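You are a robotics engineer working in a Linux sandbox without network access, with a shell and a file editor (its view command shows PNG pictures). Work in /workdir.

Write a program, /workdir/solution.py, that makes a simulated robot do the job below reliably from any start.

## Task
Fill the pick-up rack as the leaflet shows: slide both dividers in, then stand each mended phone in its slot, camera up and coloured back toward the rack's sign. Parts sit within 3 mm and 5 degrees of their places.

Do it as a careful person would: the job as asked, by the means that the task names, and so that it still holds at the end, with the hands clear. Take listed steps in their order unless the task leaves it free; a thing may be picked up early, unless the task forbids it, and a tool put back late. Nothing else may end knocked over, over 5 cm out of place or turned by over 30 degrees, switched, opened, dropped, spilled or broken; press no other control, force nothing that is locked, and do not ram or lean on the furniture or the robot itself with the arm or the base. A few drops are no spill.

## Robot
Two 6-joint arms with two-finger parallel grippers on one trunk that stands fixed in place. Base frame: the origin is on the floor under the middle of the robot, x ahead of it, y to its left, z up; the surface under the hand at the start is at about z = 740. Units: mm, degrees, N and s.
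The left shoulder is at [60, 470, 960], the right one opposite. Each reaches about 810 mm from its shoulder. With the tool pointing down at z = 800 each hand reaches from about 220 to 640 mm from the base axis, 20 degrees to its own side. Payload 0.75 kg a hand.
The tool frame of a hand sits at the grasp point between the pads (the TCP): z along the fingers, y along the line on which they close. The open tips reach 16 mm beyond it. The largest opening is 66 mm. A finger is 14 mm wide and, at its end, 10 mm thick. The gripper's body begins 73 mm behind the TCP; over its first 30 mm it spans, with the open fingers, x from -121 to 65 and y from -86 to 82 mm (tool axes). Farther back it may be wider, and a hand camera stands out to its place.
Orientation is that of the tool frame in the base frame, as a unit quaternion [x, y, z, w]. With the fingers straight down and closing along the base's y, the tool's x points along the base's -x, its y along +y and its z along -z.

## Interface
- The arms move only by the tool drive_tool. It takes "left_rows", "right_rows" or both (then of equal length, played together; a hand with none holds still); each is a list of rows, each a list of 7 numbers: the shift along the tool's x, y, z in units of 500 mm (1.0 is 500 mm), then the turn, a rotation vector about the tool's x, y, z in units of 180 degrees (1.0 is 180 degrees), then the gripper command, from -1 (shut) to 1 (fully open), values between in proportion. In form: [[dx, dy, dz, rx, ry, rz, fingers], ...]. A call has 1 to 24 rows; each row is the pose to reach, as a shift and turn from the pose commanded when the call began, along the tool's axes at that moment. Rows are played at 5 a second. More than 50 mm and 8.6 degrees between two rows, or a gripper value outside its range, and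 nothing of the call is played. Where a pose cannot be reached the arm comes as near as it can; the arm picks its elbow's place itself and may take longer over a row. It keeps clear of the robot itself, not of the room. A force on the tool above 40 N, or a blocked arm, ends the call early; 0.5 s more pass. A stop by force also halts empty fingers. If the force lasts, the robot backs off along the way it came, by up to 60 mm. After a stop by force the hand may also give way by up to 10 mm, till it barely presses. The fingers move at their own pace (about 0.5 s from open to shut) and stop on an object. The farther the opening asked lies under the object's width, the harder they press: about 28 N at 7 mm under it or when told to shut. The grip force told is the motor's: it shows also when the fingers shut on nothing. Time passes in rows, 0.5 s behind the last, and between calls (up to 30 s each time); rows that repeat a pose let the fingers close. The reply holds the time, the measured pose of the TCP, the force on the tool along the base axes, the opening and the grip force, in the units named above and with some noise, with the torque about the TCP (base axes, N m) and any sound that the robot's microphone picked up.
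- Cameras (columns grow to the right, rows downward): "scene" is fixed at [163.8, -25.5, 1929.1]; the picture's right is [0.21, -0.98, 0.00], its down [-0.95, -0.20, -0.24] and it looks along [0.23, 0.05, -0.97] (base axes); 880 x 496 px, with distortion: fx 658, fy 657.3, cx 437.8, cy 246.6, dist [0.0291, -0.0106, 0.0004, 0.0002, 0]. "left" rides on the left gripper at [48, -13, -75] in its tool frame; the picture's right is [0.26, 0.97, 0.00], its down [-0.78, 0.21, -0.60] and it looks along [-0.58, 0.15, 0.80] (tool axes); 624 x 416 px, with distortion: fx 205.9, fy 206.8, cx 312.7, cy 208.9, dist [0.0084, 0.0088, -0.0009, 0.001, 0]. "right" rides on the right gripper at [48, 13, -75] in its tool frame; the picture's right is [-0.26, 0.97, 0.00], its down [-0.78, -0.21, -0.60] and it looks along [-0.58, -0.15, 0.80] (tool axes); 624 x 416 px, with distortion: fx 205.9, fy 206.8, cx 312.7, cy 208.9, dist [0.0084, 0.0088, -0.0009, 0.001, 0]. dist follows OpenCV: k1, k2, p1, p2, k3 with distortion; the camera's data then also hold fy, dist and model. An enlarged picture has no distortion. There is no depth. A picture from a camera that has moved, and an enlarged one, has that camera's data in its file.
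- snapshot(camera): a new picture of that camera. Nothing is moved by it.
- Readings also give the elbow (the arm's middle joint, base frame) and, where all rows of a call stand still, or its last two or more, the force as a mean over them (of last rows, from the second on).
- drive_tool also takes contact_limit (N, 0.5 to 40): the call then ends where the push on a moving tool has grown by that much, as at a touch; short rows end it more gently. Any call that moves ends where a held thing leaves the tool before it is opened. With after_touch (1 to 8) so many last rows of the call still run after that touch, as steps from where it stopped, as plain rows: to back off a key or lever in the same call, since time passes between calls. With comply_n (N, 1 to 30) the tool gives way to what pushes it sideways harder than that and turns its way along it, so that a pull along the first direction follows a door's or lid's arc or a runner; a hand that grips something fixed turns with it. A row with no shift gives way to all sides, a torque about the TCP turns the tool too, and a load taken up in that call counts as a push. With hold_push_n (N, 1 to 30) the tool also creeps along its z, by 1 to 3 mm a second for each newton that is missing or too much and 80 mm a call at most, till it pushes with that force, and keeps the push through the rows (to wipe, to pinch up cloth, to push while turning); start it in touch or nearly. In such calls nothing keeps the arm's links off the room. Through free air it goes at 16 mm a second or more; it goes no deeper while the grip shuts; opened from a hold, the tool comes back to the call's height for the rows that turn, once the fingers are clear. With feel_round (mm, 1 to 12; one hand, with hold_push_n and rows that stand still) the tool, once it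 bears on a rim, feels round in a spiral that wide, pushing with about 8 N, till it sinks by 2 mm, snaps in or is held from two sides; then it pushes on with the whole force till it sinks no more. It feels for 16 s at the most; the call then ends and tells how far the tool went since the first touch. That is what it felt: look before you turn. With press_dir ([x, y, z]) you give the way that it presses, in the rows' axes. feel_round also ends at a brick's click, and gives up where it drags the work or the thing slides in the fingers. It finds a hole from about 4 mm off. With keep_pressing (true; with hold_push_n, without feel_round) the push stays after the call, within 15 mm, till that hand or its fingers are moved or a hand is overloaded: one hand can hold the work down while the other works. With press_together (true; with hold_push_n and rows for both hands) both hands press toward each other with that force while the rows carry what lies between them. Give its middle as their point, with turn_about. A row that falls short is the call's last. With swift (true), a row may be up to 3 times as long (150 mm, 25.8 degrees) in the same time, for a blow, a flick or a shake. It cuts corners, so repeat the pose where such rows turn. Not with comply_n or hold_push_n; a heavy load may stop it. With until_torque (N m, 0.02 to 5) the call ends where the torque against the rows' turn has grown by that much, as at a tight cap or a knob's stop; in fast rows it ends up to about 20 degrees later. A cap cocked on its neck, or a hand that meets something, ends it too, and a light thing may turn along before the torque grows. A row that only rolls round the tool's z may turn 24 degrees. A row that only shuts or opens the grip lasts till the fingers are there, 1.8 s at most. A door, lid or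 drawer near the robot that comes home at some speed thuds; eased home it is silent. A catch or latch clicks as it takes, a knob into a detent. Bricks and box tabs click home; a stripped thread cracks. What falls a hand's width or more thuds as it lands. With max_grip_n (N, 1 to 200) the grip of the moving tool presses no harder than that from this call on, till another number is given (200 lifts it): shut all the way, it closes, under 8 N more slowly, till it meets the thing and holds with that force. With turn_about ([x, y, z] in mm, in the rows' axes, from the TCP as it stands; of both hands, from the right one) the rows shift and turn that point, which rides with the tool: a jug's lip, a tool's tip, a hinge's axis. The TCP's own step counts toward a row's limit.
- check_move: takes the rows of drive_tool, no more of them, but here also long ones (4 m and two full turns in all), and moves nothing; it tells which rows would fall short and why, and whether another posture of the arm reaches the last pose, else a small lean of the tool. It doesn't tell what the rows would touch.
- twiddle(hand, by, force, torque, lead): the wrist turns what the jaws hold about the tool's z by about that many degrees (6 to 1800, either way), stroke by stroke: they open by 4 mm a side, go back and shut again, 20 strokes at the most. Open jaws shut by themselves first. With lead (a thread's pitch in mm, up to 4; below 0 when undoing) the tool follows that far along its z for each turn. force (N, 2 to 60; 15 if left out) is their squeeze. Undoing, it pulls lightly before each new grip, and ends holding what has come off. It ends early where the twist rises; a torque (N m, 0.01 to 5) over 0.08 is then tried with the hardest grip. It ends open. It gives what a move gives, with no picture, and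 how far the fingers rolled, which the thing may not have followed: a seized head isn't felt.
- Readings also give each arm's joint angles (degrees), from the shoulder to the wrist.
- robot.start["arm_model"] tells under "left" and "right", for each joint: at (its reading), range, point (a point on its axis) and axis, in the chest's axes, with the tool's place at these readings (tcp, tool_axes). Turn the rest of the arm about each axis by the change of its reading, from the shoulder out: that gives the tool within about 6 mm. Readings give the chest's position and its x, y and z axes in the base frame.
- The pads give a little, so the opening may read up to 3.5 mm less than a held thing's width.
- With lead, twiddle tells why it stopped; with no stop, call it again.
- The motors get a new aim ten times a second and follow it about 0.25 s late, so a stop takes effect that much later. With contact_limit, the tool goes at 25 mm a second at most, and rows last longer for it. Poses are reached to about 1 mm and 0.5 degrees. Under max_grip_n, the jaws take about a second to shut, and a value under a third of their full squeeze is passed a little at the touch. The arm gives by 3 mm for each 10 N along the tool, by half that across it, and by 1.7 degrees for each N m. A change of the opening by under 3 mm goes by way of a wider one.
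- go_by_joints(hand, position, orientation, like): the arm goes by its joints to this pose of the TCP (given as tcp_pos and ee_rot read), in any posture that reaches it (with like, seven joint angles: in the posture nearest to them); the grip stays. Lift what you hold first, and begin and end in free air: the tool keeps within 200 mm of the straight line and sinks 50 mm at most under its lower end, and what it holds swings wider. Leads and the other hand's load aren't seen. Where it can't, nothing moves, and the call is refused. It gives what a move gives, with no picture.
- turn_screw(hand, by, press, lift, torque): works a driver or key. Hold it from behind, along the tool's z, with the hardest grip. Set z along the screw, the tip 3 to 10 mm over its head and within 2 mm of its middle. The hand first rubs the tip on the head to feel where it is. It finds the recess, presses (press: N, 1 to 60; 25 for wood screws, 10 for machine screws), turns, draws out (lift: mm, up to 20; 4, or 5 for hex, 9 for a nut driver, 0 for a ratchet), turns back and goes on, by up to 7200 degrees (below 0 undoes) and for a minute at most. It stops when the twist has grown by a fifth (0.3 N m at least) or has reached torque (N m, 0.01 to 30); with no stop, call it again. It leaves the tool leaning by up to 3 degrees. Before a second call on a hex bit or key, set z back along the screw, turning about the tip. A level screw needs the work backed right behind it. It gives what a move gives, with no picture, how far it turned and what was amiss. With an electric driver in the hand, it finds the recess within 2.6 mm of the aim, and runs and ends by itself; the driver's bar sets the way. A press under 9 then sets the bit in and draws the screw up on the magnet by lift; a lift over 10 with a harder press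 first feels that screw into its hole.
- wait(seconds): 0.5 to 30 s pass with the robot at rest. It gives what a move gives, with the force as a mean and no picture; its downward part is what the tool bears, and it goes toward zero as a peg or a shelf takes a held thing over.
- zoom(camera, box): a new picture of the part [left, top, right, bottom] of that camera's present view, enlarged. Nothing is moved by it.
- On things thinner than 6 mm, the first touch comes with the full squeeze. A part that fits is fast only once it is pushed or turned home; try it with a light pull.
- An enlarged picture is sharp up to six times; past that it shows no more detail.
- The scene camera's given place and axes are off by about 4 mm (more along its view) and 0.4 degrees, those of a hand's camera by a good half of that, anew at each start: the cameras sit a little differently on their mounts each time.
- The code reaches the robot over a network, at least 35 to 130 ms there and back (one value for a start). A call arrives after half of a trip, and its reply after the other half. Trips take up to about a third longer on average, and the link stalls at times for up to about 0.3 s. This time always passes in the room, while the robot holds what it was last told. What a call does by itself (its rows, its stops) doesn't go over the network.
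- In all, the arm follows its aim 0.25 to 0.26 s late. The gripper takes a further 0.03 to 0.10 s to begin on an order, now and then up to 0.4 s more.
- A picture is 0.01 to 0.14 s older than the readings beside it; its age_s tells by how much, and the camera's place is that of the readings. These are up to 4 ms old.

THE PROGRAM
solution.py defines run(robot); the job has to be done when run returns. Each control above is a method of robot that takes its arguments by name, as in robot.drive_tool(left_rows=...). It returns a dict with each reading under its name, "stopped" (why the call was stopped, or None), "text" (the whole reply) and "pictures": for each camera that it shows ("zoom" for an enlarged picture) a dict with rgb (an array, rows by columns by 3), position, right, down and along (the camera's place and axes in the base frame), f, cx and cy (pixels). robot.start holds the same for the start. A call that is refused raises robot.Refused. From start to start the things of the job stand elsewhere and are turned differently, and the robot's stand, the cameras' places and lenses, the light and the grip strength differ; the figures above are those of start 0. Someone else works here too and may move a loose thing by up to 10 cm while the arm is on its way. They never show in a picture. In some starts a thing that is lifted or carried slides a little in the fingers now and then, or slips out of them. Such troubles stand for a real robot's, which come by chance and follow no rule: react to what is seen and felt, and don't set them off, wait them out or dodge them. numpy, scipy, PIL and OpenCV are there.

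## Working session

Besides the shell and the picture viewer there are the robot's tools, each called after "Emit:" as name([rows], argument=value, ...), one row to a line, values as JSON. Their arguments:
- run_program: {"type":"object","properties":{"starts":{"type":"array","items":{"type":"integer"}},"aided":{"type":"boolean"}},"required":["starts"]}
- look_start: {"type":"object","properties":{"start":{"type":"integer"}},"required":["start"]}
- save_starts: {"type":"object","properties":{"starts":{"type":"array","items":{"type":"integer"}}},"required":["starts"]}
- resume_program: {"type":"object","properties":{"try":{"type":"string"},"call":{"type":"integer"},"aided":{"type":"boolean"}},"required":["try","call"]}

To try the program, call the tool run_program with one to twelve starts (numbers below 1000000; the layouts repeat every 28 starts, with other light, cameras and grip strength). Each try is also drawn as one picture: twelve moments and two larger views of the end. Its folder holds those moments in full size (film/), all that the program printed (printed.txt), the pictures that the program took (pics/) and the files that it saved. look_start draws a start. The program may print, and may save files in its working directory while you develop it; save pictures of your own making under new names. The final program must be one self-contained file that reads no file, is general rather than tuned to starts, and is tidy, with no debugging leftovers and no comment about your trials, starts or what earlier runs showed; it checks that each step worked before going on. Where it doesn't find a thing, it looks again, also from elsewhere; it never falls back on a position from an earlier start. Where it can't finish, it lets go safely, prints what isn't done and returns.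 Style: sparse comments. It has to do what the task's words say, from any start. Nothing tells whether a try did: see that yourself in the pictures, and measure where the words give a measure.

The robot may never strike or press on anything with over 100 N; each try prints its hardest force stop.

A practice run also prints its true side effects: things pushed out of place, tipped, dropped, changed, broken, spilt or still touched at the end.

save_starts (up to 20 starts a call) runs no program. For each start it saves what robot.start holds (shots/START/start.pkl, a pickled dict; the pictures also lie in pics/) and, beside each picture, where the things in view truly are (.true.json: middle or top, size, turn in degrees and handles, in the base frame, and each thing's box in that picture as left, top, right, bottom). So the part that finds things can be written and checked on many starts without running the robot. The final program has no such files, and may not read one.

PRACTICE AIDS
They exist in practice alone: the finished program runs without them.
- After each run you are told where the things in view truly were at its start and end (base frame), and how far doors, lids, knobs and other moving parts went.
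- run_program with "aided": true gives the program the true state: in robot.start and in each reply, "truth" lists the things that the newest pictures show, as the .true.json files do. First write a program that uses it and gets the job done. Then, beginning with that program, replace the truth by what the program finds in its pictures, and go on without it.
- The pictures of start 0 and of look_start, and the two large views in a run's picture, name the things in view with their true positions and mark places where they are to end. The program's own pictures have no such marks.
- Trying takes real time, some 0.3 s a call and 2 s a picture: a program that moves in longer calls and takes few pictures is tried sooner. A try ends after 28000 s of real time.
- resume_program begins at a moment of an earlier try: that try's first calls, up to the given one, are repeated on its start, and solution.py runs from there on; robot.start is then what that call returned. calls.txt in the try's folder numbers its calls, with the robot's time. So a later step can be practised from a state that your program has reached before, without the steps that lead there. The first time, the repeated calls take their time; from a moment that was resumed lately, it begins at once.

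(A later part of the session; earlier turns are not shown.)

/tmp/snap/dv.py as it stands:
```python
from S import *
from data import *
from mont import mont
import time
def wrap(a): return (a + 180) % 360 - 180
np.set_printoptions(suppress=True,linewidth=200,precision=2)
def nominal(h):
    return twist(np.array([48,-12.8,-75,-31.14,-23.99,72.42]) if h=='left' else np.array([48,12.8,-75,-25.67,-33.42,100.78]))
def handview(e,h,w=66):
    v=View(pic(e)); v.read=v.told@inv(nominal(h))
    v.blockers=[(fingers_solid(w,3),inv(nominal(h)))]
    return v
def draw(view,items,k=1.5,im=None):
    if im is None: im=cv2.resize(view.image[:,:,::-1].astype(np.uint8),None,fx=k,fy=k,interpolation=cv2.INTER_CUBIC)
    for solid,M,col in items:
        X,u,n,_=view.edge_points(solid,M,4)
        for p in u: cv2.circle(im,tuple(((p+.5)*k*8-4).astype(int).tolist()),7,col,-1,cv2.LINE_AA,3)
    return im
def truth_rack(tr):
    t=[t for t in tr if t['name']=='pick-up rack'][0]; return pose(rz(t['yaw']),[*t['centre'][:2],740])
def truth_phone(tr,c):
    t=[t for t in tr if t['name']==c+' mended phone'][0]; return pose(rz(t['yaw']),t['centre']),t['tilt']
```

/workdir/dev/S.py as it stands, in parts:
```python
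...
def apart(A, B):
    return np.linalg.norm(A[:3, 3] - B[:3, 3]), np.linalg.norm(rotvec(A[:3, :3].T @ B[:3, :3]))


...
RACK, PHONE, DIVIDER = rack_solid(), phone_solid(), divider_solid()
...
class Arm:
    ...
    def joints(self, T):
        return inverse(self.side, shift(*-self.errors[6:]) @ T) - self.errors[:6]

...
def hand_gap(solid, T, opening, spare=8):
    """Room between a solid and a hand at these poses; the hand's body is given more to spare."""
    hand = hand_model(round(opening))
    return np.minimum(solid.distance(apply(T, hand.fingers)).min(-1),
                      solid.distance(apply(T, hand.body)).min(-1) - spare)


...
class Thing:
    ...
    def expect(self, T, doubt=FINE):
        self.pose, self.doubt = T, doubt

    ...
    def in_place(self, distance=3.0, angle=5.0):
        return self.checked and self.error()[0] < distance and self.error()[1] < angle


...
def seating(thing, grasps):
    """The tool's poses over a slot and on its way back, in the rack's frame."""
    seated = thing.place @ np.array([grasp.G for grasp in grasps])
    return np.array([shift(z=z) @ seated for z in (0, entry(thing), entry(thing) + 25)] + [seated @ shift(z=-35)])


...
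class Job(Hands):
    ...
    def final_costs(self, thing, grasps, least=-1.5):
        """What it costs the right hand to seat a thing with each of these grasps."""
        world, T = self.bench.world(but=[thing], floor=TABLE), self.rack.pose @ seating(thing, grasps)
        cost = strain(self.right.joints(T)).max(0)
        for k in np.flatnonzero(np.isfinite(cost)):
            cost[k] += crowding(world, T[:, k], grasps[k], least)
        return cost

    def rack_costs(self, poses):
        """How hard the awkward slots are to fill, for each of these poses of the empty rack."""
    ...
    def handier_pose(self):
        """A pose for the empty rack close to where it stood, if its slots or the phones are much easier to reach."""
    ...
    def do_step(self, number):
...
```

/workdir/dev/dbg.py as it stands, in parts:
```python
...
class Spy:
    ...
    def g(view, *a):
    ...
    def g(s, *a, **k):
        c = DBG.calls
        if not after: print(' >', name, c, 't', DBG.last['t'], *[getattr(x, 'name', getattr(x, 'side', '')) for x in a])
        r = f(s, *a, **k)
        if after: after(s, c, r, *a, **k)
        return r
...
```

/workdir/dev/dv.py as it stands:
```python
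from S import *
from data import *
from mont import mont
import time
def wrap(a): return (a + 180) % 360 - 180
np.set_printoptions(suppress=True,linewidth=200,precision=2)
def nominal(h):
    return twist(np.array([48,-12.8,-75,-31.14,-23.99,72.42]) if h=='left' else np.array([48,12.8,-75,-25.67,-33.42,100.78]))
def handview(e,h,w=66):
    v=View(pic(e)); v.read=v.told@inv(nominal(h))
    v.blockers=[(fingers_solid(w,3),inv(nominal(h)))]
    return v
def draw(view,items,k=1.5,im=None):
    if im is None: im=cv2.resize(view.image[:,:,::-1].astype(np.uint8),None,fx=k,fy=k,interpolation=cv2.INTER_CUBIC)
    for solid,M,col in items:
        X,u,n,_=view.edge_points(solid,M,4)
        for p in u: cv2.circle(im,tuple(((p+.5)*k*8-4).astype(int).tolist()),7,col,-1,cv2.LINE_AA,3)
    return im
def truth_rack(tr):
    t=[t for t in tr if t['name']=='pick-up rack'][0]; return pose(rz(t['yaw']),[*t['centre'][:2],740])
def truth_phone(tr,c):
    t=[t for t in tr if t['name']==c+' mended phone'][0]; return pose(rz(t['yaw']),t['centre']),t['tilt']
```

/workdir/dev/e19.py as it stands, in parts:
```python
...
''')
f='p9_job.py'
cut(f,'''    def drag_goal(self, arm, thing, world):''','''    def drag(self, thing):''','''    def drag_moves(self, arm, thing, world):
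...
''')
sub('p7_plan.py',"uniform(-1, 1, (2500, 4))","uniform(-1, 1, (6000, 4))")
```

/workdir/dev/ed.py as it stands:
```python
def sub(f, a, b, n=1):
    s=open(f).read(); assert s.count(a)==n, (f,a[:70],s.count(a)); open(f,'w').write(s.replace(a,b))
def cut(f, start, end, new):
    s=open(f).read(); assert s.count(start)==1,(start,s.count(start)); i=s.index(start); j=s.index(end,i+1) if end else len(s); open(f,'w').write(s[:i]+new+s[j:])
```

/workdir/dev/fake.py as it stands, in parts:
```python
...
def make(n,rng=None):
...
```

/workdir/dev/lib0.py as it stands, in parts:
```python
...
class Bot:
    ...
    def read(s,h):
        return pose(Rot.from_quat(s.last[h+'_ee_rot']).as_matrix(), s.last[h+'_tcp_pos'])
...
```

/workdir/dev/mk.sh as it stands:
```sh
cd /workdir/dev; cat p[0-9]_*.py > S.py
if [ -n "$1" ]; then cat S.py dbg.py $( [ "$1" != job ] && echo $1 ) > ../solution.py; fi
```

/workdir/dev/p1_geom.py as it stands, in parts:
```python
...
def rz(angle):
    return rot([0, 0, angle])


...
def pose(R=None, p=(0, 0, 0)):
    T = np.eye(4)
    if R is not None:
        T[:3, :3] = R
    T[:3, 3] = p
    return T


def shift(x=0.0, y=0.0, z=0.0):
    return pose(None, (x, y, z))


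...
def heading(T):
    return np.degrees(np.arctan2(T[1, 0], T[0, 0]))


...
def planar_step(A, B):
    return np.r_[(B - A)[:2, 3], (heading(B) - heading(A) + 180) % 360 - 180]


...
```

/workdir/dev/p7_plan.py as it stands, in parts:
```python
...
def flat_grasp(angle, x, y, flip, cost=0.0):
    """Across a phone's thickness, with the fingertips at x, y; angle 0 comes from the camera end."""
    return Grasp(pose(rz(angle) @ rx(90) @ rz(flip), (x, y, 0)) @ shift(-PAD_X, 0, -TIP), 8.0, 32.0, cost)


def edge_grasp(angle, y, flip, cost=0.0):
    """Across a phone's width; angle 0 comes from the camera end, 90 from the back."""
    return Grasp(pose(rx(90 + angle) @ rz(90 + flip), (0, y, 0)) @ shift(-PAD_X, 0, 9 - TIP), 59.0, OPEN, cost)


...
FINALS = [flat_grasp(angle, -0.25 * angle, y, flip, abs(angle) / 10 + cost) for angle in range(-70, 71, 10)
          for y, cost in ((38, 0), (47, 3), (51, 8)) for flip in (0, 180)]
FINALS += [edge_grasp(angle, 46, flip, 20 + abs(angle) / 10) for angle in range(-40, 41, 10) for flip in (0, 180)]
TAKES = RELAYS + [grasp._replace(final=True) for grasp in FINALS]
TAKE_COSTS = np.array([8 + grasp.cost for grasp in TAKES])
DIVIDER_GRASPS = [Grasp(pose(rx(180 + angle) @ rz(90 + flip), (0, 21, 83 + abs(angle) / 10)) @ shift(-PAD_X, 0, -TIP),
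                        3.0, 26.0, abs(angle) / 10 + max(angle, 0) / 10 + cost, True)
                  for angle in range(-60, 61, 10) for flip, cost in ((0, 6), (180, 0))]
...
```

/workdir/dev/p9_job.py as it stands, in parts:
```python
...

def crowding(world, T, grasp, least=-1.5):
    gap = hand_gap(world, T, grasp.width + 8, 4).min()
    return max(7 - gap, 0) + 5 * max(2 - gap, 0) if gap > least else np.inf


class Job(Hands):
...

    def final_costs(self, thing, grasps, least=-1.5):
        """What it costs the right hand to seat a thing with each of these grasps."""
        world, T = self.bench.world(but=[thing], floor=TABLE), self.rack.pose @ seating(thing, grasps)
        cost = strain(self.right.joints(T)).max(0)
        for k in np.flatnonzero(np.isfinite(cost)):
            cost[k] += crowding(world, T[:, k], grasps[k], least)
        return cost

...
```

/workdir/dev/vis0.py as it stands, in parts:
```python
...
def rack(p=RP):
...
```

```bash
cd /workdir/dev; grep -n -A26 'def distance' p1_geom.py | head -60; cat > e21.py <<'E'
from ed import *
sub('p7_plan.py','''FINALS += [edge_grasp(angle, 46, flip, 20 + abs(angle) / 10) for angle in range(-40, 41, 10) for flip in (0, 180)]
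''','''FINALS += [edge_grasp(angle, 46, flip, 20 + abs(angle) / 10) for angle in range(-40, 41, 10) for flip in (0, 180)]
# For the edge of the reach: shallow holds that let the hand lean farther over the taller rows.
FINALS += [flat_grasp(angle, -0.5 * angle, 53, flip, 18) for angle in (-40, 40) for flip in (0, 180)]
FINALS += [edge_grasp(angle, y, flip, y - 22) for angle, y in ((-25, 49), (-30, 54)) for flip in (0, 180)]
''')
E
python3 e21.py; sh mk.sh; cat > t135.py <<'E'
from fake import *
j,r=make(23); b=j.bench; p=b.phones[8]
h=j.handier_pose(); print('handier',h[:2,3],heading(h), j.rack_costs(np.array([h])))
rng=np.random.default_rng(0); R0=b.rack.pose
for i in range(24):
    f=rng.uniform(.88,1); st=planar_step(R0,h)*f+rng.normal(size=3)*[2,2,.7]
    b.rack.pose=shift(*st[:2])@R0@pose(rz(st[2]))
    for t in b.dividers+b.phones[:6]: t.seat=shift(*rng.normal(size=2)*[1.2,.6]*(t.solid is PHONE))@t.place; t.expect(b.rack.pose@t.seat)
    c=j.final_costs(p,FINALS); tot=c+[g.cost for g in FINALS]; q=j.right.joints(b.rack.pose@seating(p,FINALS))
    print(b.rack.pose[:2,3].round(),round(heading(b.rack.pose)),[(int(k),round(tot[k]),round(q[2,k,2])) for k in np.argsort(tot)[:4] if tot[k]<np.inf])
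E
python3 t135.py
```

```text
146:    def distance(self, points):
147-        """Signed distance, on the short side outside corners."""
148-        flat = np.ascontiguousarray(points.reshape(-1, 3).T, np.float32)
149-        nearest = np.full(flat.shape[1], np.inf, np.float32)
150-        for planes in self.pieces:
151-            planes = planes.astype(np.float32)
152-            np.minimum(nearest, (planes[:, :3] @ flat + planes[:, 3:]).max(0), out=nearest)
153-        return nearest.reshape(points.shape[:-1])
handier [ 590.77 -272.35] 83.0 [99.99]
[ 592. -270.] 84 [(114, 61, 46), (111, 62, 30), (112, 71, 36), (71, 76, 27)]
[ 598. -272.] 86 [(114, 61, 45), (112, 72, 35), (113, 89, 28)]
[ 596. -269.] 85 [(111, 78, 24), (112, 78, 33), (113, 94, 26)]
[ 591. -268.] 84 [(114, 61, 45), (111, 62, 30), (112, 70, 36), (71, 76, 27)]
[ 592. -272.] 84 [(111, 59, 32), (71, 71, 29)]
[ 594. -272.] 83 [(111, 60, 31), (71, 74, 28), (112, 78, 33), (113, 94, 27)]
[ 593. -272.] 82 [(111, 56, 34), (71, 68, 31), (112, 77, 33), (113, 91, 26)]
[ 596. -270.] 86 []
[ 590. -273.] 83 [(111, 53, 35), (114, 55, 46), (71, 65, 32), (112, 65, 37)]
[ 590. -271.] 84 [(114, 55, 46), (111, 57, 33), (112, 64, 37), (71, 69, 30)]
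[ 594. -274.] 86 [(114, 63, 48), (112, 70, 39), (111, 71, 27), (113, 77, 34)]
[ 589. -273.] 85 [(114, 53, 49), (111, 55, 34), (112, 58, 40), (71, 66, 32)]
[ 592. -270.] 84 [(111, 61, 31), (114, 61, 45), (112, 71, 35), (71, 74, 28)]
[ 593. -273.] 85 [(111, 63, 30), (114, 64, 47), (112, 73, 37), (71, 77, 27)]
[ 591. -272.] 84 [(111, 58, 33), (114, 63, 46), (71, 70, 30), (112, 72, 36)]
[ 593. -271.] 81 [(111, 54, 35), (114, 65, 41), (71, 66, 32), (112, 81, 30)]
[ 591. -274.] 84 [(111, 58, 32), (71, 71, 29)]
[ 593. -269.] 84 [(114, 64, 45), (111, 67, 28), (112, 75, 35), (71, 83, 25)]
[ 595. -270.] 83 [(111, 64, 30), (71, 79, 26), (112, 82, 31)]
[ 589. -274.] 84 [(111, 52, 35), (71, 63, 33)]
[ 596. -274.] 87 [(114, 60, 48), (112, 67, 38)]
[ 598. -269.] 85 [(114, 58, 43), (112, 75, 32), (113, 98, 25)]
[ 594. -270.] 85 [(114, 59, 46), (112, 69, 36), (111, 73, 26), (113, 88, 30)]
[ 591. -273.] 86 [(114, 59, 49), (112, 64, 40), (111, 64, 30), (113, 70, 36)]
```

```bash
cd /workdir/dev; cat > e22.py <<'E'
from ed import *
sub('p9_job.py','''def crowding(world, T, grasp, least=-1.5):
    gap = hand_gap(world, T, grasp.width + 8, 4).min()
    return max(7 - gap, 0) + 5 * max(2 - gap, 0) if gap > least else np.inf
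''','''def crowding(world, T, grasp, least=-3):
    gap = hand_gap(world, T, grasp.width + 8, 4).min()
    return (np.array([7, 2, -1.5]) - gap).clip(0) @ [1, 5, 25] if gap > least else np.inf
''')
sub('p9_job.py','def final_costs(self, thing, grasps, least=-1.5):','def final_costs(self, thing, grasps, least=-3):')
E
python3 e22.py; sh mk.sh; python3 t135.py; cat t126.py
```

```text
handier [ 590.77 -272.35] 83.0 [99.99]
[ 592. -270.] 84 [(114, 61, 46), (111, 62, 30), (112, 71, 36), (71, 76, 27)]
[ 598. -272.] 86 [(114, 61, 45), (112, 72, 35), (113, 89, 28)]
[ 596. -269.] 85 [(111, 78, 24), (112, 78, 33), (114, 80, 44), (113, 94, 26)]
[ 591. -268.] 84 [(114, 61, 45), (111, 62, 30), (112, 70, 36), (71, 76, 27)]
[ 592. -272.] 84 [(111, 59, 32), (114, 68, 46), (71, 71, 29), (112, 77, 36)]
[ 594. -272.] 83 [(111, 60, 31), (71, 74, 28), (112, 78, 33), (113, 94, 27)]
[ 593. -272.] 82 [(111, 56, 34), (71, 68, 31), (112, 77, 33), (113, 91, 26)]
[ 596. -270.] 86 [(114, 73, 45), (112, 79, 35), (113, 96, 29)]
[ 590. -273.] 83 [(111, 53, 35), (114, 55, 46), (71, 65, 32), (112, 65, 37)]
[ 590. -271.] 84 [(114, 55, 46), (111, 57, 33), (112, 64, 37), (71, 69, 30)]
[ 594. -274.] 86 [(114, 63, 48), (112, 70, 39), (111, 71, 27), (113, 77, 34)]
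[ 589. -273.] 85 [(114, 53, 49), (111, 55, 34), (112, 58, 40), (71, 66, 32)]
[ 592. -270.] 84 [(111, 61, 31), (114, 61, 45), (112, 71, 35), (71, 74, 28)]
[ 593. -273.] 85 [(111, 63, 30), (114, 64, 47), (112, 73, 37), (71, 77, 27)]
[ 591. -272.] 84 [(111, 58, 33), (114, 63, 46), (71, 70, 30), (112, 72, 36)]
[ 593. -271.] 81 [(111, 54, 35), (114, 65, 41), (71, 66, 32), (112, 81, 30)]
[ 591. -274.] 84 [(111, 58, 32), (71, 71, 29), (114, 72, 47), (112, 80, 38)]
[ 593. -269.] 84 [(114, 64, 45), (111, 67, 28), (112, 75, 35), (71, 83, 25)]
[ 595. -270.] 83 [(111, 64, 30), (71, 79, 26), (112, 82, 31), (92, 97, 44)]
[ 589. -274.] 84 [(111, 52, 35), (71, 63, 33), (113, 87, 34), (112, 91, 39)]
[ 596. -274.] 87 [(114, 60, 48), (112, 67, 38)]
[ 598. -269.] 85 [(114, 58, 43), (112, 75, 32), (113, 98, 25)]
[ 594. -270.] 85 [(114, 59, 46), (112, 69, 36), (111, 73, 26), (113, 88, 30)]
[ 591. -273.] 86 [(114, 59, 49), (112, 64, 40), (111, 64, 30), (113, 70, 36)]
import numpy as np, re, sys
np.set_printoptions(precision=1,suppress=True,linewidth=200)
L=(("white","blue","orange"),("green","pink","black"),("red","yellow","purple"))
want={k:(x,y) for row,y in zip(L,(40,0,-40)) for k,x in zip(row,(-83.4,0,83.4))}
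rows=[]
for run,fn in [a.split(':') for a in sys.argv[1:]]:
  for l in open(fn):
    if not l.strip(): continue
    s=l.split(':')[0]
    if s=='2809': continue
    it=re.findall(r'(pick-up rack|rack divider|\w+ mended phone) middle \[([^\]]*)\], turned (-?[\d.]+)',l)
    r=[i for i in it if i[0]=='pick-up rack'][0]; c=np.array(eval(r[1]))[:2]; a0=float(r[2])
    est={}
    for t in open(f'/workdir/runs/{run}_start{s}/dbg.txt'):
        m=re.match(r'\s+AGREED (\w+) phone \[([^\]]*)\]',t)
        if m: est[m[1]]=np.array([float(x) for x in m[2].split()])[:2]+[0,.3]
    P={n.split()[0]:np.array(eval(p))[:2] for n,p,y in it if 'phone' in n}
    def errs(a,d):
        a=np.radians(a); R=np.array([[np.cos(a),np.sin(a)],[-np.sin(a),np.cos(a)]])
        return np.array([R@(P[k]-c-d)-want[k] for k in want])
    E=np.array([est[k] for k in want])
    _,a,d=min(((((errs(a,d)-E)**2).sum(),a,d) for a in a0+np.linspace(-.5,.5,11) for d in [np.array([x,y]) for x in (-.5,-.25,0,.25,.5) for y in (-.5,-.25,0,.25,.5)]),key=lambda o:o[0])
    T=errs(a,d); rows.append(np.c_[T,E]); print(s,'worst %.1f'%np.hypot(*T.T).max(),'est worst %.1f'%np.hypot(*E.T).max())
A=np.array(rows)
D=A[...,:2]-A[...,2:]
print('true-est rms',D.reshape(-1,2).std(0),'mean',D.reshape(-1,2).mean(0))
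for i,k in enumerate(want): print(k,'mean',D[:,i].mean(0),'sd',D[:,i].std(0),'true y',A[:,i,1])
B=A.reshape(-1,4); print('slope x',np.polyfit(B[:,2],B[:,0],1),'y',np.polyfit(B[:,3],B[:,1],1)); print(np.sort(np.hypot(*B[:,:2].T))[-15:])
```

```bash
cd /workdir/dev; grep -l 'do_step\|j.place' t1[0-9][0-9].py | tail -5; cat > t136.py <<'E'
from fake import *
import sys, time
for n in map(int,sys.argv[1:]):
    j,r=make(n); b=j.bench; t0=time.time(); used=[]
    ins=j.insert
    def insert(t):
        G=j.right.grasp.G
        if t.solid is PHONE: used.append((t.colour,int(np.argmin([sum(apart(G,g.G)) for g in FINALS])),round(float(j.final_costs(t,[j.right.grasp],-4)[0]))))
        return ins(t)
    j.insert=insert
    b.survey=lambda *a:None
    def draw():
        g=None if any(p.seat is not None for p in b.phones) else j.handier_pose()
        if g is not None:
            j.slid=j.slid+planar_step(b.rack.pose,g); b.rack.expect(g)
            for t in b.dividers:
                if t.seat is not None: t.expect(g@t.seat)
    j.draw_rack_near=draw
    try:
        for k in range(4): j.do_step(k)
    except Trouble as e: print('TROUBLE',e)
    print(n,'done',sum(t.in_place() for t in b.dividers+b.phones),'slid',j.slid.round(),used,'%.0fs'%(time.time()-t0),flush=True)
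E
(timeout 400 python3 t136.py 23 0 > /tmp/a.txt 2>&1 &  timeout 400 python3 t136.py 9 16 > /tmp/b.txt 2>&1; wait); cat /tmp/a.txt /tmp/b.txt | cut -c1-400
```

```text
23 done 11 slid [-41. -15. -25.] [('orange', 60, 0), ('blue', 48, 0), ('white', 43, 0), ('black', 63, 15), ('pink', 56, 3), ('green', 48, 1), ('purple', 111, 36), ('yellow', 63, 19), ('red', 66, 1)] 41s
0 done 11 slid [-44.   3. -12.] [('orange', 54, 0), ('blue', 42, 0), ('white', 43, 0), ('black', 56, 4), ('pink', 49, 0), ('green', 43, 0), ('purple', 63, 6), ('yellow', 48, 2), ('red', 43, 0)] 34s
9 done 11 slid [0. 0. 0.] [('orange', 43, 0), ('blue', 43, 0), ('white', 43, 0), ('black', 42, 0), ('pink', 42, 0), ('green', 42, 0), ('purple', 43, 0), ('yellow', 43, 0), ('red', 37, 1)] 52s
Traceback (most recent call last):
  File "/workdir/dev/t136.py", line 20, in <module>
    for k in range(4): j.do_step(k)
                       ~~~~~~~~~^^^
  File "/workdir/dev/S.py", line 2395, in do_step
    self.attempt(self.fetch, phone)
    ~~~~~~~~~~~~^^^^^^^^^^^^^^^^^^^
  File "/workdir/dev/S.py", line 2414, in attempt
    self.persist(step, *things)
    ~~~~~~~~~~~~^^^^^^^^^^^^^^^
  File "/workdir/dev/S.py", line 2357, in persist
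    return step(*things)
  File "/workdir/dev/S.py", line 2307, in fetch
    self.search(thing)
    ~~~~~~~~~~~^^^^^^^
  File "/workdir/dev/S.py", line 2321, in search
    if found("scene"):
       ~~~~~^^^^^^^^^
  File "/workdir/dev/S.py", line 2317, in found
    return any(self.bench.find(thing, top, face_down=side) for side in range(sides))
  File "/workdir/dev/S.py", line 2317, in <genexpr>
    return any(self.bench.find(thing, top, face_down=side) for side in range(sides))
               ~~~~~~~~~~~~~~~^^^^^^^^^^^^^^^^^^^^^^^^^^^^
  File "/workdir/dev/S.py", line 1507, in find
    for T, view in self.likely_poses(thing, top, face_down, hints):
                   ~~~~~~~~~~~~~~~~~^^^^^^^^^^^^^^^^^^^^^^^^^^^^^^
  File "/workdir/dev/S.py", line 1476, in likely_poses
    likeness = top.likeness(*colours) * self.free(top, thing, *riders)
               ^^^^^^^^^^^^
AttributeError: 'NoneType' object has no attribute 'likeness'
```

```bash
cd /workdir/dev; mkdir -p old/v16; cp p[0-9]_*.py old/v16/; sh mk.sh job; awk 'length>120' S.py | wc -l; python3 -c "import ast;ast.parse(open('../solution.py').read())"
```

```text
0
```

Emit:
run_program(starts=[2851,2879,2831,2832,2833,2834,2835,2836,2838,2839,2840,2841])

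```text
start 2851: the program ran to its end; ended at 1088 s after 724 calls; force stops 3, the hardest at 40 N; side effects: none; picture: runs/037_start2851/film.png
truly, at the start (base frame, mm): pick-up rack middle [633.0, -257.0, 788.0], turned 108.0 degrees; rack divider middle [381.0, -20.0, 796.0], turned -86.0 degrees; rack divider middle [384.0, -60.0, 796.0], turned -86.0 degrees; white mended phone middle [363.0, 225.0, 755.0], turned -87.0 degrees; blue mended phone middle [604.0, 231.0, 755.0], turned 80.0 degrees; orange mended phone middle [410.0, -185.0, 744.0], turned -157.0 degrees; green mended phone middle [582.0, 52.0, 755.0], turned -99.0 degrees; pink mended phone middle [365.0, 349.0, 752.0], turned -78.0 degrees; black mended phone middle [616.0, 320.0, 755.0], turned 80.0 degrees; red mended phone middle [406.0, 138.0, 755.0], turned 89.0 degrees; yellow mended phone middle [593.0, 141.0, 755.0], turned -99.0 degrees; purple mended phone middle [571.0, -37.0, 755.0], turned -95.0 degrees; short phone mat middle [408.0, 183.0, 745.0], turned -92.0 degrees; divider stand middle [383.0, -41.0, 752.0], turned -86.0 degrees; long phone mat middle [593.0, 141.0, 745.0], turned -97.0 degrees; charger middle [378.0, 435.0, 750.0], turned -94.0 degrees
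truly, at the end (base frame, mm): pick-up rack middle [592.0, -271.0, 788.0], turned 84.0 degrees; rack divider middle [588.0, -312.0, 800.0], turned 84.0 degrees; rack divider middle [597.0, -229.0, 800.0], turned 84.0 degrees; white mended phone middle [543.0, -349.0, 846.0], turned 84.0 degrees; blue mended phone middle [550.0, -267.0, 846.0], turned 84.0 degrees; orange mended phone middle [559.0, -184.0, 846.0], turned 84.0 degrees; green mended phone middle [583.0, -355.0, 828.0], turned 84.0 degrees; pink mended phone middle [592.0, -273.0, 828.0], turned 85.0 degrees; black mended phone middle [602.0, -187.0, 828.0], turned 84.0 degrees; red mended phone middle [624.0, -358.0, 810.0], turned 84.0 degrees; yellow mended phone middle [631.0, -273.0, 810.0], turned 85.0 degrees; purple mended phone middle [642.0, -191.0, 810.0], turned 84.0 degrees; mailer right front ear middle [367.0, 705.0, 741.0], turned to -0.0 degrees (shut 90.0, open 0.0); mailer front wall middle [366.0, 825.0, 741.0], turned to 0.0 degrees (shut 90.0, open 0.0); mailer right outer wall middle [455.0, 694.0, 741.0], turned to -0.0 degrees (shut 90.0, open 0.0); mailer right wall top middle [455.0, 658.0, 741.0], turned to 0.0 degrees (shut 90.0, open 0.0)
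truly, parts that move: mailer right front ear turns from 90 (shut) to 0 (open) degrees: -0 at the start, -0 to -0 on the way, -0 at the end; mailer front wall turns from 90 (shut) to 0 (open) degrees: 0 at the start, 0 to 0 on the way, 0 at the end; mailer right outer wall turns from 90 (shut) to 0 (open) degrees: -0 at the start, -0 to -0 on the way, -0 at the end; mailer right wall top turns from 90 (shut) to 0 (open) degrees: 0 at the start, 0 to 0 on the way, 0 at the end; mailer right inner wall turns from 90 (shut) to 0 (open) degrees: 0 at the start, 0 to 0 on the way, 0 at the end
The rack is filled.
calls 724 real 1375 sim 1088.2

start 2879: the program ran to its end; ended at 1263 s after 943 calls; force stops 3, the hardest at 40 N; side effects: none; picture: runs/037_start2879/film.png
truly, at the start (base frame, mm): pick-up rack middle [632.0, -257.0, 788.0], turned 108.0 degrees; rack divider middle [381.0, -20.0, 796.0], turned -86.0 degrees; rack divider middle [384.0, -60.0, 796.0], turned -86.0 degrees; white mended phone middle [363.0, 224.0, 755.0], turned -87.0 degrees; blue mended phone middle [604.0, 230.0, 755.0], turned 80.0 degrees; orange mended phone middle [410.0, -185.0, 744.0], turned -157.0 degrees; green mended phone middle [582.0, 52.0, 755.0], turned -99.0 degrees; pink mended phone middle [365.0, 349.0, 752.0], turned -78.0 degrees; black mended phone middle [616.0, 320.0, 755.0], turned 80.0 degrees; red mended phone middle [406.0, 137.0, 755.0], turned 89.0 degrees; yellow mended phone middle [593.0, 141.0, 755.0], turned -99.0 degrees; purple mended phone middle [571.0, -37.0, 755.0], turned -95.0 degrees; short phone mat middle [408.0, 182.0, 745.0], turned -92.0 degrees; divider stand middle [383.0, -41.0, 752.0], turned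 -86.0 degrees; long phone mat middle [593.0, 141.0, 745.0], turned -97.0 degrees; charger middle [378.0, 434.0, 750.0], turned -94.0 degrees
truly, at the end (base frame, mm): pick-up rack middle [592.0, -270.0, 788.0], turned 85.0 degrees; rack divider middle [595.0, -229.0, 800.0], turned 85.0 degrees; rack divider middle [589.0, -312.0, 800.0], turned 85.0 degrees; white mended phone middle [546.0, -351.0, 846.0], turned 85.0 degrees; blue mended phone middle [552.0, -269.0, 846.0], turned 85.0 degrees; orange mended phone middle [559.0, -184.0, 846.0], turned 85.0 degrees; green mended phone middle [583.0, -355.0, 828.0], turned 85.0 degrees; pink mended phone middle [590.0, -270.0, 828.0], turned 85.0 degrees; black mended phone middle [600.0, -187.0, 828.0], turned 85.0 degrees; red mended phone middle [625.0, -358.0, 810.0], turned 85.0 degrees; yellow mended phone middle [632.0, -274.0, 810.0], turned 85.0 degrees; purple mended phone middle [640.0, -190.0, 810.0], turned 85.0 degrees; mailer right front ear middle [367.0, 705.0, 741.0], turned to -0.0 degrees (shut 90.0, open 0.0); mailer front wall middle [366.0, 825.0, 741.0], turned to 0.0 degrees (shut 90.0, open 0.0); mailer right outer wall middle [455.0, 694.0, 741.0], turned to -0.0 degrees (shut 90.0, open 0.0); mailer right wall top middle [455.0, 658.0, 741.0], turned to 0.0 degrees (shut 90.0, open 0.0)
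truly, parts that move: mailer right front ear turns from 90 (shut) to 0 (open) degrees: -0 at the start, -0 to -0 on the way, -0 at the end; mailer front wall turns from 90 (shut) to 0 (open) degrees: 0 at the start, 0 to 0 on the way, 0 at the end; mailer right outer wall turns from 90 (shut) to 0 (open) degrees: -0 at the start, -0 to -0 on the way, -0 at the end; mailer right wall top turns from 90 (shut) to 0 (open) degrees: 0 at the start, 0 to 0 on the way, 0 at the end; mailer right inner wall turns from 90 (shut) to 0 (open) degrees: 0 at the start, 0 to 0 on the way, 0 at the end
Trying again: the right arm cannot get there in a straight line.
Trying again: the right arm cannot get there in a straight line.
Trying again: the right arm cannot get there in a straight line.
Trying again: the right arm cannot get there in a straight line.
Trying again: the right arm cannot get there in a straight line.
Leaving it for now: the right arm cannot get there in a straight line.
Trying again: no way to take the right divider to its place.
Trying again: no way to take the right divider to its place.
Trying again: no way to take the right divider to its place.
Trying again: no way to take the right divider to its place.
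Trying again: no way to take the right divider to its place.
Leaving it for now: no way to take the right divider to its place.
The rack is filled.
calls 943 real 1777 sim 1262.9

start 2831: the program ran to its end; ended at 868 s after 589 calls; force stops 0; side effects: none; picture: runs/037_start2831/film.png
truly, at the start (base frame, mm): pick-up rack middle [512.0, -281.0, 788.0], turned 171.0 degrees; rack divider middle [332.0, -85.0, 796.0], turned -113.0 degrees; rack divider middle [317.0, -122.0, 796.0], turned -113.0 degrees; white mended phone middle [349.0, 253.0, 755.0], turned -87.0 degrees; blue mended phone middle [532.0, 265.0, 755.0], turned 87.0 degrees; orange mended phone middle [352.0, 73.0, 755.0], turned -88.0 degrees; green mended phone middle [582.0, 81.0, 755.0], turned -102.0 degrees; pink mended phone middle [333.0, 366.0, 754.0], turned 148.0 degrees; black mended phone middle [503.0, 413.0, 746.0], turned -90.0 degrees; red mended phone middle [350.0, 163.0, 755.0], turned 92.0 degrees; yellow mended phone middle [532.0, 175.0, 755.0], turned -92.0 degrees; purple mended phone middle [485.0, -115.0, 744.0], turned -22.0 degrees; divider stand middle [324.0, -105.0, 752.0], turned -113.0 degrees; short phone mat middle [350.0, 208.0, 745.0], turned -89.0 degrees; long phone mat middle [532.0, 175.0, 745.0], turned -90.0 degrees
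truly, at the end (base frame, mm): pick-up rack middle [512.0, -281.0, 788.0], turned 171.0 degrees; rack divider middle [472.0, -274.0, 800.0], turned 171.0 degrees; rack divider middle [554.0, -288.0, 800.0], turned 171.0 degrees; white mended phone middle [589.0, -336.0, 846.0], turned 170.0 degrees; blue mended phone middle [506.0, -319.0, 846.0], turned 171.0 degrees; orange mended phone middle [423.0, -307.0, 846.0], turned 171.0 degrees; green mended phone middle [596.0, -293.0, 828.0], turned 171.0 degrees; pink mended phone middle [511.0, -281.0, 828.0], turned 171.0 degrees; black mended phone middle [431.0, -266.0, 828.0], turned 171.0 degrees; red mended phone middle [601.0, -253.0, 810.0], turned 171.0 degrees; yellow mended phone middle [517.0, -242.0, 810.0], turned 171.0 degrees; purple mended phone middle [437.0, -227.0, 810.0], turned 170.0 degrees; mailer right front ear middle [317.0, 755.0, 741.0], turned to -0.0 degrees (shut 90.0, open 0.0); mailer right wall top middle [405.0, 708.0, 741.0], turned to 0.0 degrees (shut 90.0, open 0.0); mailer right inner wall middle [405.0, 673.0, 741.0], turned to 0.0 degrees (shut 90.0, open 0.0); mailer right outer wall middle [405.0, 744.0, 741.0], turned to -0.0 degrees (shut 90.0, open 0.0)
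truly, parts that move: mailer right front ear turns from 90 (shut) to 0 (open) degrees: -0 at the start, -0 to -0 on the way, -0 at the end; mailer right wall top turns from 90 (shut) to 0 (open) degrees: 0 at the start, 0 to 0 on the way, 0 at the end; mailer right inner wall turns from 90 (shut) to 0 (open) degrees: 0 at the start, 0 to 0 on the way, 0 at the end; mailer right outer wall turns from 90 (shut) to 0 (open) degrees: -0 at the start, -0 to -0 on the way, -0 at the end
The rack is filled.
calls 589 real 1162 sim 867.4

start 2832: the program ran to its end; ended at 1104 s after 744 calls; force stops 0; side effects: none; picture: runs/037_start2832/film.png
truly, at the start (base frame, mm): pick-up rack middle [542.0, -399.0, 788.0], turned 24.0 degrees; rack divider middle [408.0, -107.0, 796.0], turned -113.0 degrees; rack divider middle [392.0, -143.0, 796.0], turned -113.0 degrees; white mended phone middle [368.0, 161.0, 755.0], turned -71.0 degrees; blue mended phone middle [626.0, 124.0, 755.0], turned 85.0 degrees; orange mended phone middle [321.0, -305.0, 744.0], turned 15.0 degrees; green mended phone middle [619.0, -56.0, 755.0], turned -94.0 degrees; pink mended phone middle [341.0, 247.0, 755.0], turned -71.0 degrees; black mended phone middle [708.0, 238.0, 751.0], turned -80.0 degrees; red mended phone middle [395.0, 75.0, 755.0], turned 108.0 degrees; yellow mended phone middle [623.0, 34.0, 755.0], turned -94.0 degrees; purple mended phone middle [582.0, -166.0, 754.0], turned -96.0 degrees; short phone mat middle [381.0, 118.0, 745.0], turned -73.0 degrees; divider stand middle [399.0, -127.0, 752.0], turned -113.0 degrees; charger middle [328.0, 335.0, 750.0], turned -94.0 degrees; boxed cable middle [425.0, 335.0, 748.0], turned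 -87.0 degrees
truly, at the end (base frame, mm): pick-up rack middle [542.0, -399.0, 788.0], turned 24.0 degrees; rack divider middle [504.0, -415.0, 800.0], turned 24.0 degrees; rack divider middle [580.0, -381.0, 800.0], turned 24.0 degrees; white mended phone middle [450.0, -397.0, 846.0], turned 24.0 degrees; blue mended phone middle [527.0, -361.0, 846.0], turned 24.0 degrees; orange mended phone middle [600.0, -327.0, 846.0], turned 24.0 degrees; green mended phone middle [466.0, -432.0, 828.0], turned 24.0 degrees; pink mended phone middle [542.0, -399.0, 828.0], turned 24.0 degrees; black mended phone middle [620.0, -364.0, 828.0], turned 24.0 degrees; red mended phone middle [482.0, -469.0, 810.0], turned 24.0 degrees; yellow mended phone middle [559.0, -435.0, 810.0], turned 24.0 degrees; purple mended phone middle [636.0, -403.0, 810.0], turned 24.0 degrees; mailer front wall middle [316.0, 725.0, 741.0], turned to 0.0 degrees (shut 90.0, open 0.0); mailer right front ear middle [317.0, 605.0, 741.0], turned to -0.0 degrees (shut 90.0, open 0.0); mailer middle [405.0, 725.0, 741.0], turned -90.0 degrees; mailer left front ear middle [317.0, 845.0, 741.0], turned to -0.0 degrees (shut 90.0, open 0.0)
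truly, parts that move: mailer front wall turns from 90 (shut) to 0 (open) degrees: 0 at the start, 0 to 0 on the way, 0 at the end; mailer right front ear turns from 90 (shut) to 0 (open) degrees: -0 at the start, -0 to -0 on the way, -0 at the end; mailer left front ear turns from 90 (shut) to 0 (open) degrees: -0 at the start, -0 to -0 on the way, -0 at the end; mailer right outer wall turns from 90 (shut) to 0 (open) degrees: -0 at the start, -0 to -0 on the way, -0 at the end; mailer right lid wing turns from 90 (shut) to 0 (open) degrees: 0 at the start, 0 to 0 on the way, 0 at the end; mailer right back ear turns from 90 (shut) to 0 (open) degrees: 0 at the start, 0 to 0 on the way, 0 at the end; mailer right inner wall turns from 90 (shut) to 0 (open) degrees: 0 at the start, 0 to 0 on the way, 0 at the end; mailer right wall top turns from 90 (shut) to 0 (open) degrees: 0 at the start, 0 to 0 on the way, 0 at the end
Trying again: the green phone has left the right hand.
The rack is filled.
calls 744 real 1414 sim 1103.9

start 2833: the program ran to its end; ended at 912 s after 615 calls; force stops 0; side effects: none; picture: runs/037_start2833/film.png
truly, at the start (base frame, mm): pick-up rack middle [471.0, -333.0, 788.0], turned -56.0 degrees; rack divider middle [351.0, -79.0, 796.0], turned -115.0 degrees; rack divider middle [334.0, -116.0, 796.0], turned -115.0 degrees; white mended phone middle [351.0, 183.0, 755.0], turned -88.0 degrees; blue mended phone middle [513.0, 184.0, 755.0], turned 87.0 degrees; orange mended phone middle [351.0, 3.0, 755.0], turned -89.0 degrees; green mended phone middle [513.0, 4.0, 755.0], turned -92.0 degrees; pink mended phone middle [330.0, 287.0, 755.0], turned 93.0 degrees; black mended phone middle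 [472.0, 270.0, 755.0], turned 88.0 degrees; red mended phone middle [351.0, 93.0, 755.0], turned 91.0 degrees; yellow mended phone middle [513.0, 94.0, 755.0], turned -92.0 degrees; purple mended phone middle [514.0, -86.0, 755.0], turned -88.0 degrees; short phone mat middle [351.0, 138.0, 745.0], turned -90.0 degrees; divider stand middle [342.0, -99.0, 752.0], turned -115.0 degrees; long phone mat middle [513.0, 94.0, 745.0], turned -90.0 degrees; charger middle [328.0, 384.0, 750.0], turned -94.0 degrees
truly, at the end (base frame, mm): pick-up rack middle [473.0, -332.0, 788.0], turned -57.0 degrees; rack divider middle [449.0, -297.0, 800.0], turned -57.0 degrees; rack divider middle [496.0, -367.0, 800.0], turned -57.0 degrees; white mended phone middle [460.0, -239.0, 846.0], turned -57.0 degrees; blue mended phone middle [506.0, -310.0, 846.0], turned -57.0 degrees; orange mended phone middle [552.0, -380.0, 846.0], turned -57.0 degrees; green mended phone middle [427.0, -262.0, 828.0], turned -57.0 degrees; pink mended phone middle [471.0, -333.0, 828.0], turned -57.0 degrees; black mended phone middle [519.0, -402.0, 828.0], turned -57.0 degrees; red mended phone middle [393.0, -283.0, 810.0], turned -57.0 degrees; yellow mended phone middle [440.0, -353.0, 810.0], turned -57.0 degrees; purple mended phone middle [485.0, -422.0, 810.0], turned -57.0 degrees; mailer right front ear middle [317.0, 655.0, 741.0], turned to -0.0 degrees (shut 90.0, open 0.0); mailer front wall middle [316.0, 775.0, 741.0], turned to 0.0 degrees (shut 90.0, open 0.0); mailer right outer wall middle [405.0, 644.0, 741.0], turned to -0.0 degrees (shut 90.0, open 0.0); mailer middle [405.0, 775.0, 741.0], turned -90.0 degrees
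truly, parts that move: mailer right front ear turns from 90 (shut) to 0 (open) degrees: -0 at the start, -0 to -0 on the way, -0 at the end; mailer front wall turns from 90 (shut) to 0 (open) degrees: 0 at the start, 0 to 0 on the way, 0 at the end; mailer right outer wall turns from 90 (shut) to 0 (open) degrees: -0 at the start, -0 to -0 on the way, -0 at the end
Trying again: the green phone has left the left hand.
The rack is filled.
calls 615 real 1252 sim 911.8

start 2834: the program ran to its end; ended at 1464 s after 1670 calls; force stops 0; side effects: none; picture: runs/037_start2834/film.png
truly, at the start (base frame, mm): pick-up rack middle [593.0, -415.0, 788.0], turned -92.0 degrees; rack divider middle [380.0, -166.0, 796.0], turned -86.0 degrees; rack divider middle [384.0, -206.0, 796.0], turned -86.0 degrees; white mended phone middle [364.0, 85.0, 755.0], turned -83.0 degrees; blue mended phone middle [578.0, 52.0, 755.0], turned -95.0 degrees; orange mended phone middle [379.0, -95.0, 755.0], turned -84.0 degrees; green mended phone middle [551.0, -135.0, 755.0], turned -104.0 degrees; pink mended phone middle [356.0, 174.0, 755.0], turned -83.0 degrees; black mended phone middle [640.0, 148.0, 754.0], turned 105.0 degrees; red mended phone middle [317.0, -12.0, 754.0], turned -85.0 degrees; yellow mended phone middle [570.0, -47.0, 755.0], turned -104.0 degrees; purple mended phone middle [373.0, -462.0, 744.0], turned 100.0 degrees; short phone mat middle [368.0, 40.0, 745.0], turned -85.0 degrees; divider stand middle [382.0, -188.0, 752.0], turned -86.0 degrees; long phone mat middle [570.0, -47.0, 745.0], turned -102.0 degrees; charger middle [328.0, 284.0, 750.0], turned -94.0 degrees
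truly, at the end (base frame, mm): pick-up rack middle [533.0, -421.0, 788.0], turned -95.0 degrees; rack divider middle [370.0, -144.0, 756.0], turned -84.0 degrees; rack divider middle [536.0, -379.0, 800.0], turned -95.0 degrees; white mended phone middle [364.0, 85.0, 755.0], turned -83.0 degrees; blue mended phone middle [578.0, 52.0, 755.0], turned -95.0 degrees; orange mended phone middle [379.0, -95.0, 755.0], turned -84.0 degrees; green mended phone middle [517.0, -123.0, 755.0], turned -102.0 degrees; pink mended phone middle [356.0, 174.0, 755.0], turned -83.0 degrees; black mended phone middle [640.0, 148.0, 754.0], turned 105.0 degrees; red mended phone middle [317.0, -12.0, 754.0], turned -85.0 degrees; yellow mended phone middle [570.0, -47.0, 755.0], turned -104.0 degrees; purple mended phone middle [373.0, -462.0, 744.0], turned 100.0 degrees; mailer front wall middle [316.0, 675.0, 741.0], turned to 0.0 degrees (shut 90.0, open 0.0); mailer left front ear middle [317.0, 795.0, 741.0], turned to -0.0 degrees (shut 90.0, open 0.0); mailer middle [405.0, 675.0, 741.0], turned -90.0 degrees; mailer right front ear middle [317.0, 555.0, 741.0], turned to -0.0 degrees (shut 90.0, open 0.0)
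truly, parts that move: mailer front wall turns from 90 (shut) to 0 (open) degrees: 0 at the start, 0 to 0 on the way, 0 at the end; mailer left front ear turns from 90 (shut) to 0 (open) degrees: -0 at the start, -0 to -0 on the way, -0 at the end; mailer right front ear turns from 90 (shut) to 0 (open) degrees: -0 at the start, -0 to -0 on the way, -0 at the end; mailer right back ear turns from 90 (shut) to 0 (open) degrees: 0 at the start, 0 to 0 on the way, 0 at the end; mailer right outer wall turns from 90 (shut) to 0 (open) degrees: -0 at the start, -0 to -0 on the way, -0 at the end; mailer right wall top turns from 90 (shut) to 0 (open) degrees: 0 at the start, 0 to 0 on the way, 0 at the end; mailer right inner wall turns from 90 (shut) to 0 (open) degrees: 0 at the start, 0 to 0 on the way, 0 at the end; mailer right lid wing turns from 90 (shut) to 0 (open) degrees: 0 at the start, 0 to 0 on the way, 0 at the end
Trying again: no place for the right camera to look from.
Trying again: the right divider is not to be seen.
Trying again: the right divider is not where it was.
Trying again: no place for the right camera to look from.
Trying again: the right divider is not to be seen.
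Leaving it for now: the right divider is not to be seen.
Trying again: the right divider is not to be seen.
Trying again: the right divider is not to be seen.
Trying again: the right divider is not to be seen.
Trying again: the right divider is not to be seen.
Trying again: the right divider is not to be seen.
Leaving it for now: the right divider is not where it was.
Giving up: the dividers are not in.
Not in place: right divider, white phone, blue phone, orange phone, green phone, pink phone, black phone, red phone, yellow phone, purple phone.
calls 1670 real 3397 sim 1464.1

start 2835: the program ran to its end; ended at 898 s after 614 calls; force stops 0; side effects: none; picture: runs/037_start2835/film.png
truly, at the start (base frame, mm): pick-up rack middle [530.0, -202.0, 788.0], turned -5.0 degrees; rack divider middle [333.0, -33.0, 796.0], turned -102.0 degrees; rack divider middle [325.0, -72.0, 796.0], turned -102.0 degrees; white mended phone middle [361.0, 217.0, 755.0], turned -91.0 degrees; blue mended phone middle [617.0, 212.0, 751.0], turned -85.0 degrees; orange mended phone middle [352.0, 38.0, 755.0], turned -92.0 degrees; green mended phone middle [530.0, 26.0, 755.0], turned -91.0 degrees; pink mended phone middle [356.0, 328.0, 755.0], turned 109.0 degrees; black mended phone middle [526.0, 295.0, 755.0], turned 88.0 degrees; red mended phone middle [357.0, 127.0, 755.0], turned 88.0 degrees; yellow mended phone middle [528.0, 116.0, 755.0], turned -91.0 degrees; purple mended phone middle [549.0, -54.0, 755.0], turned 92.0 degrees; divider stand middle [329.0, -54.0, 752.0], turned -102.0 degrees; short phone mat middle [359.0, 172.0, 745.0], turned -93.0 degrees; long phone mat middle [528.0, 116.0, 745.0], turned -89.0 degrees
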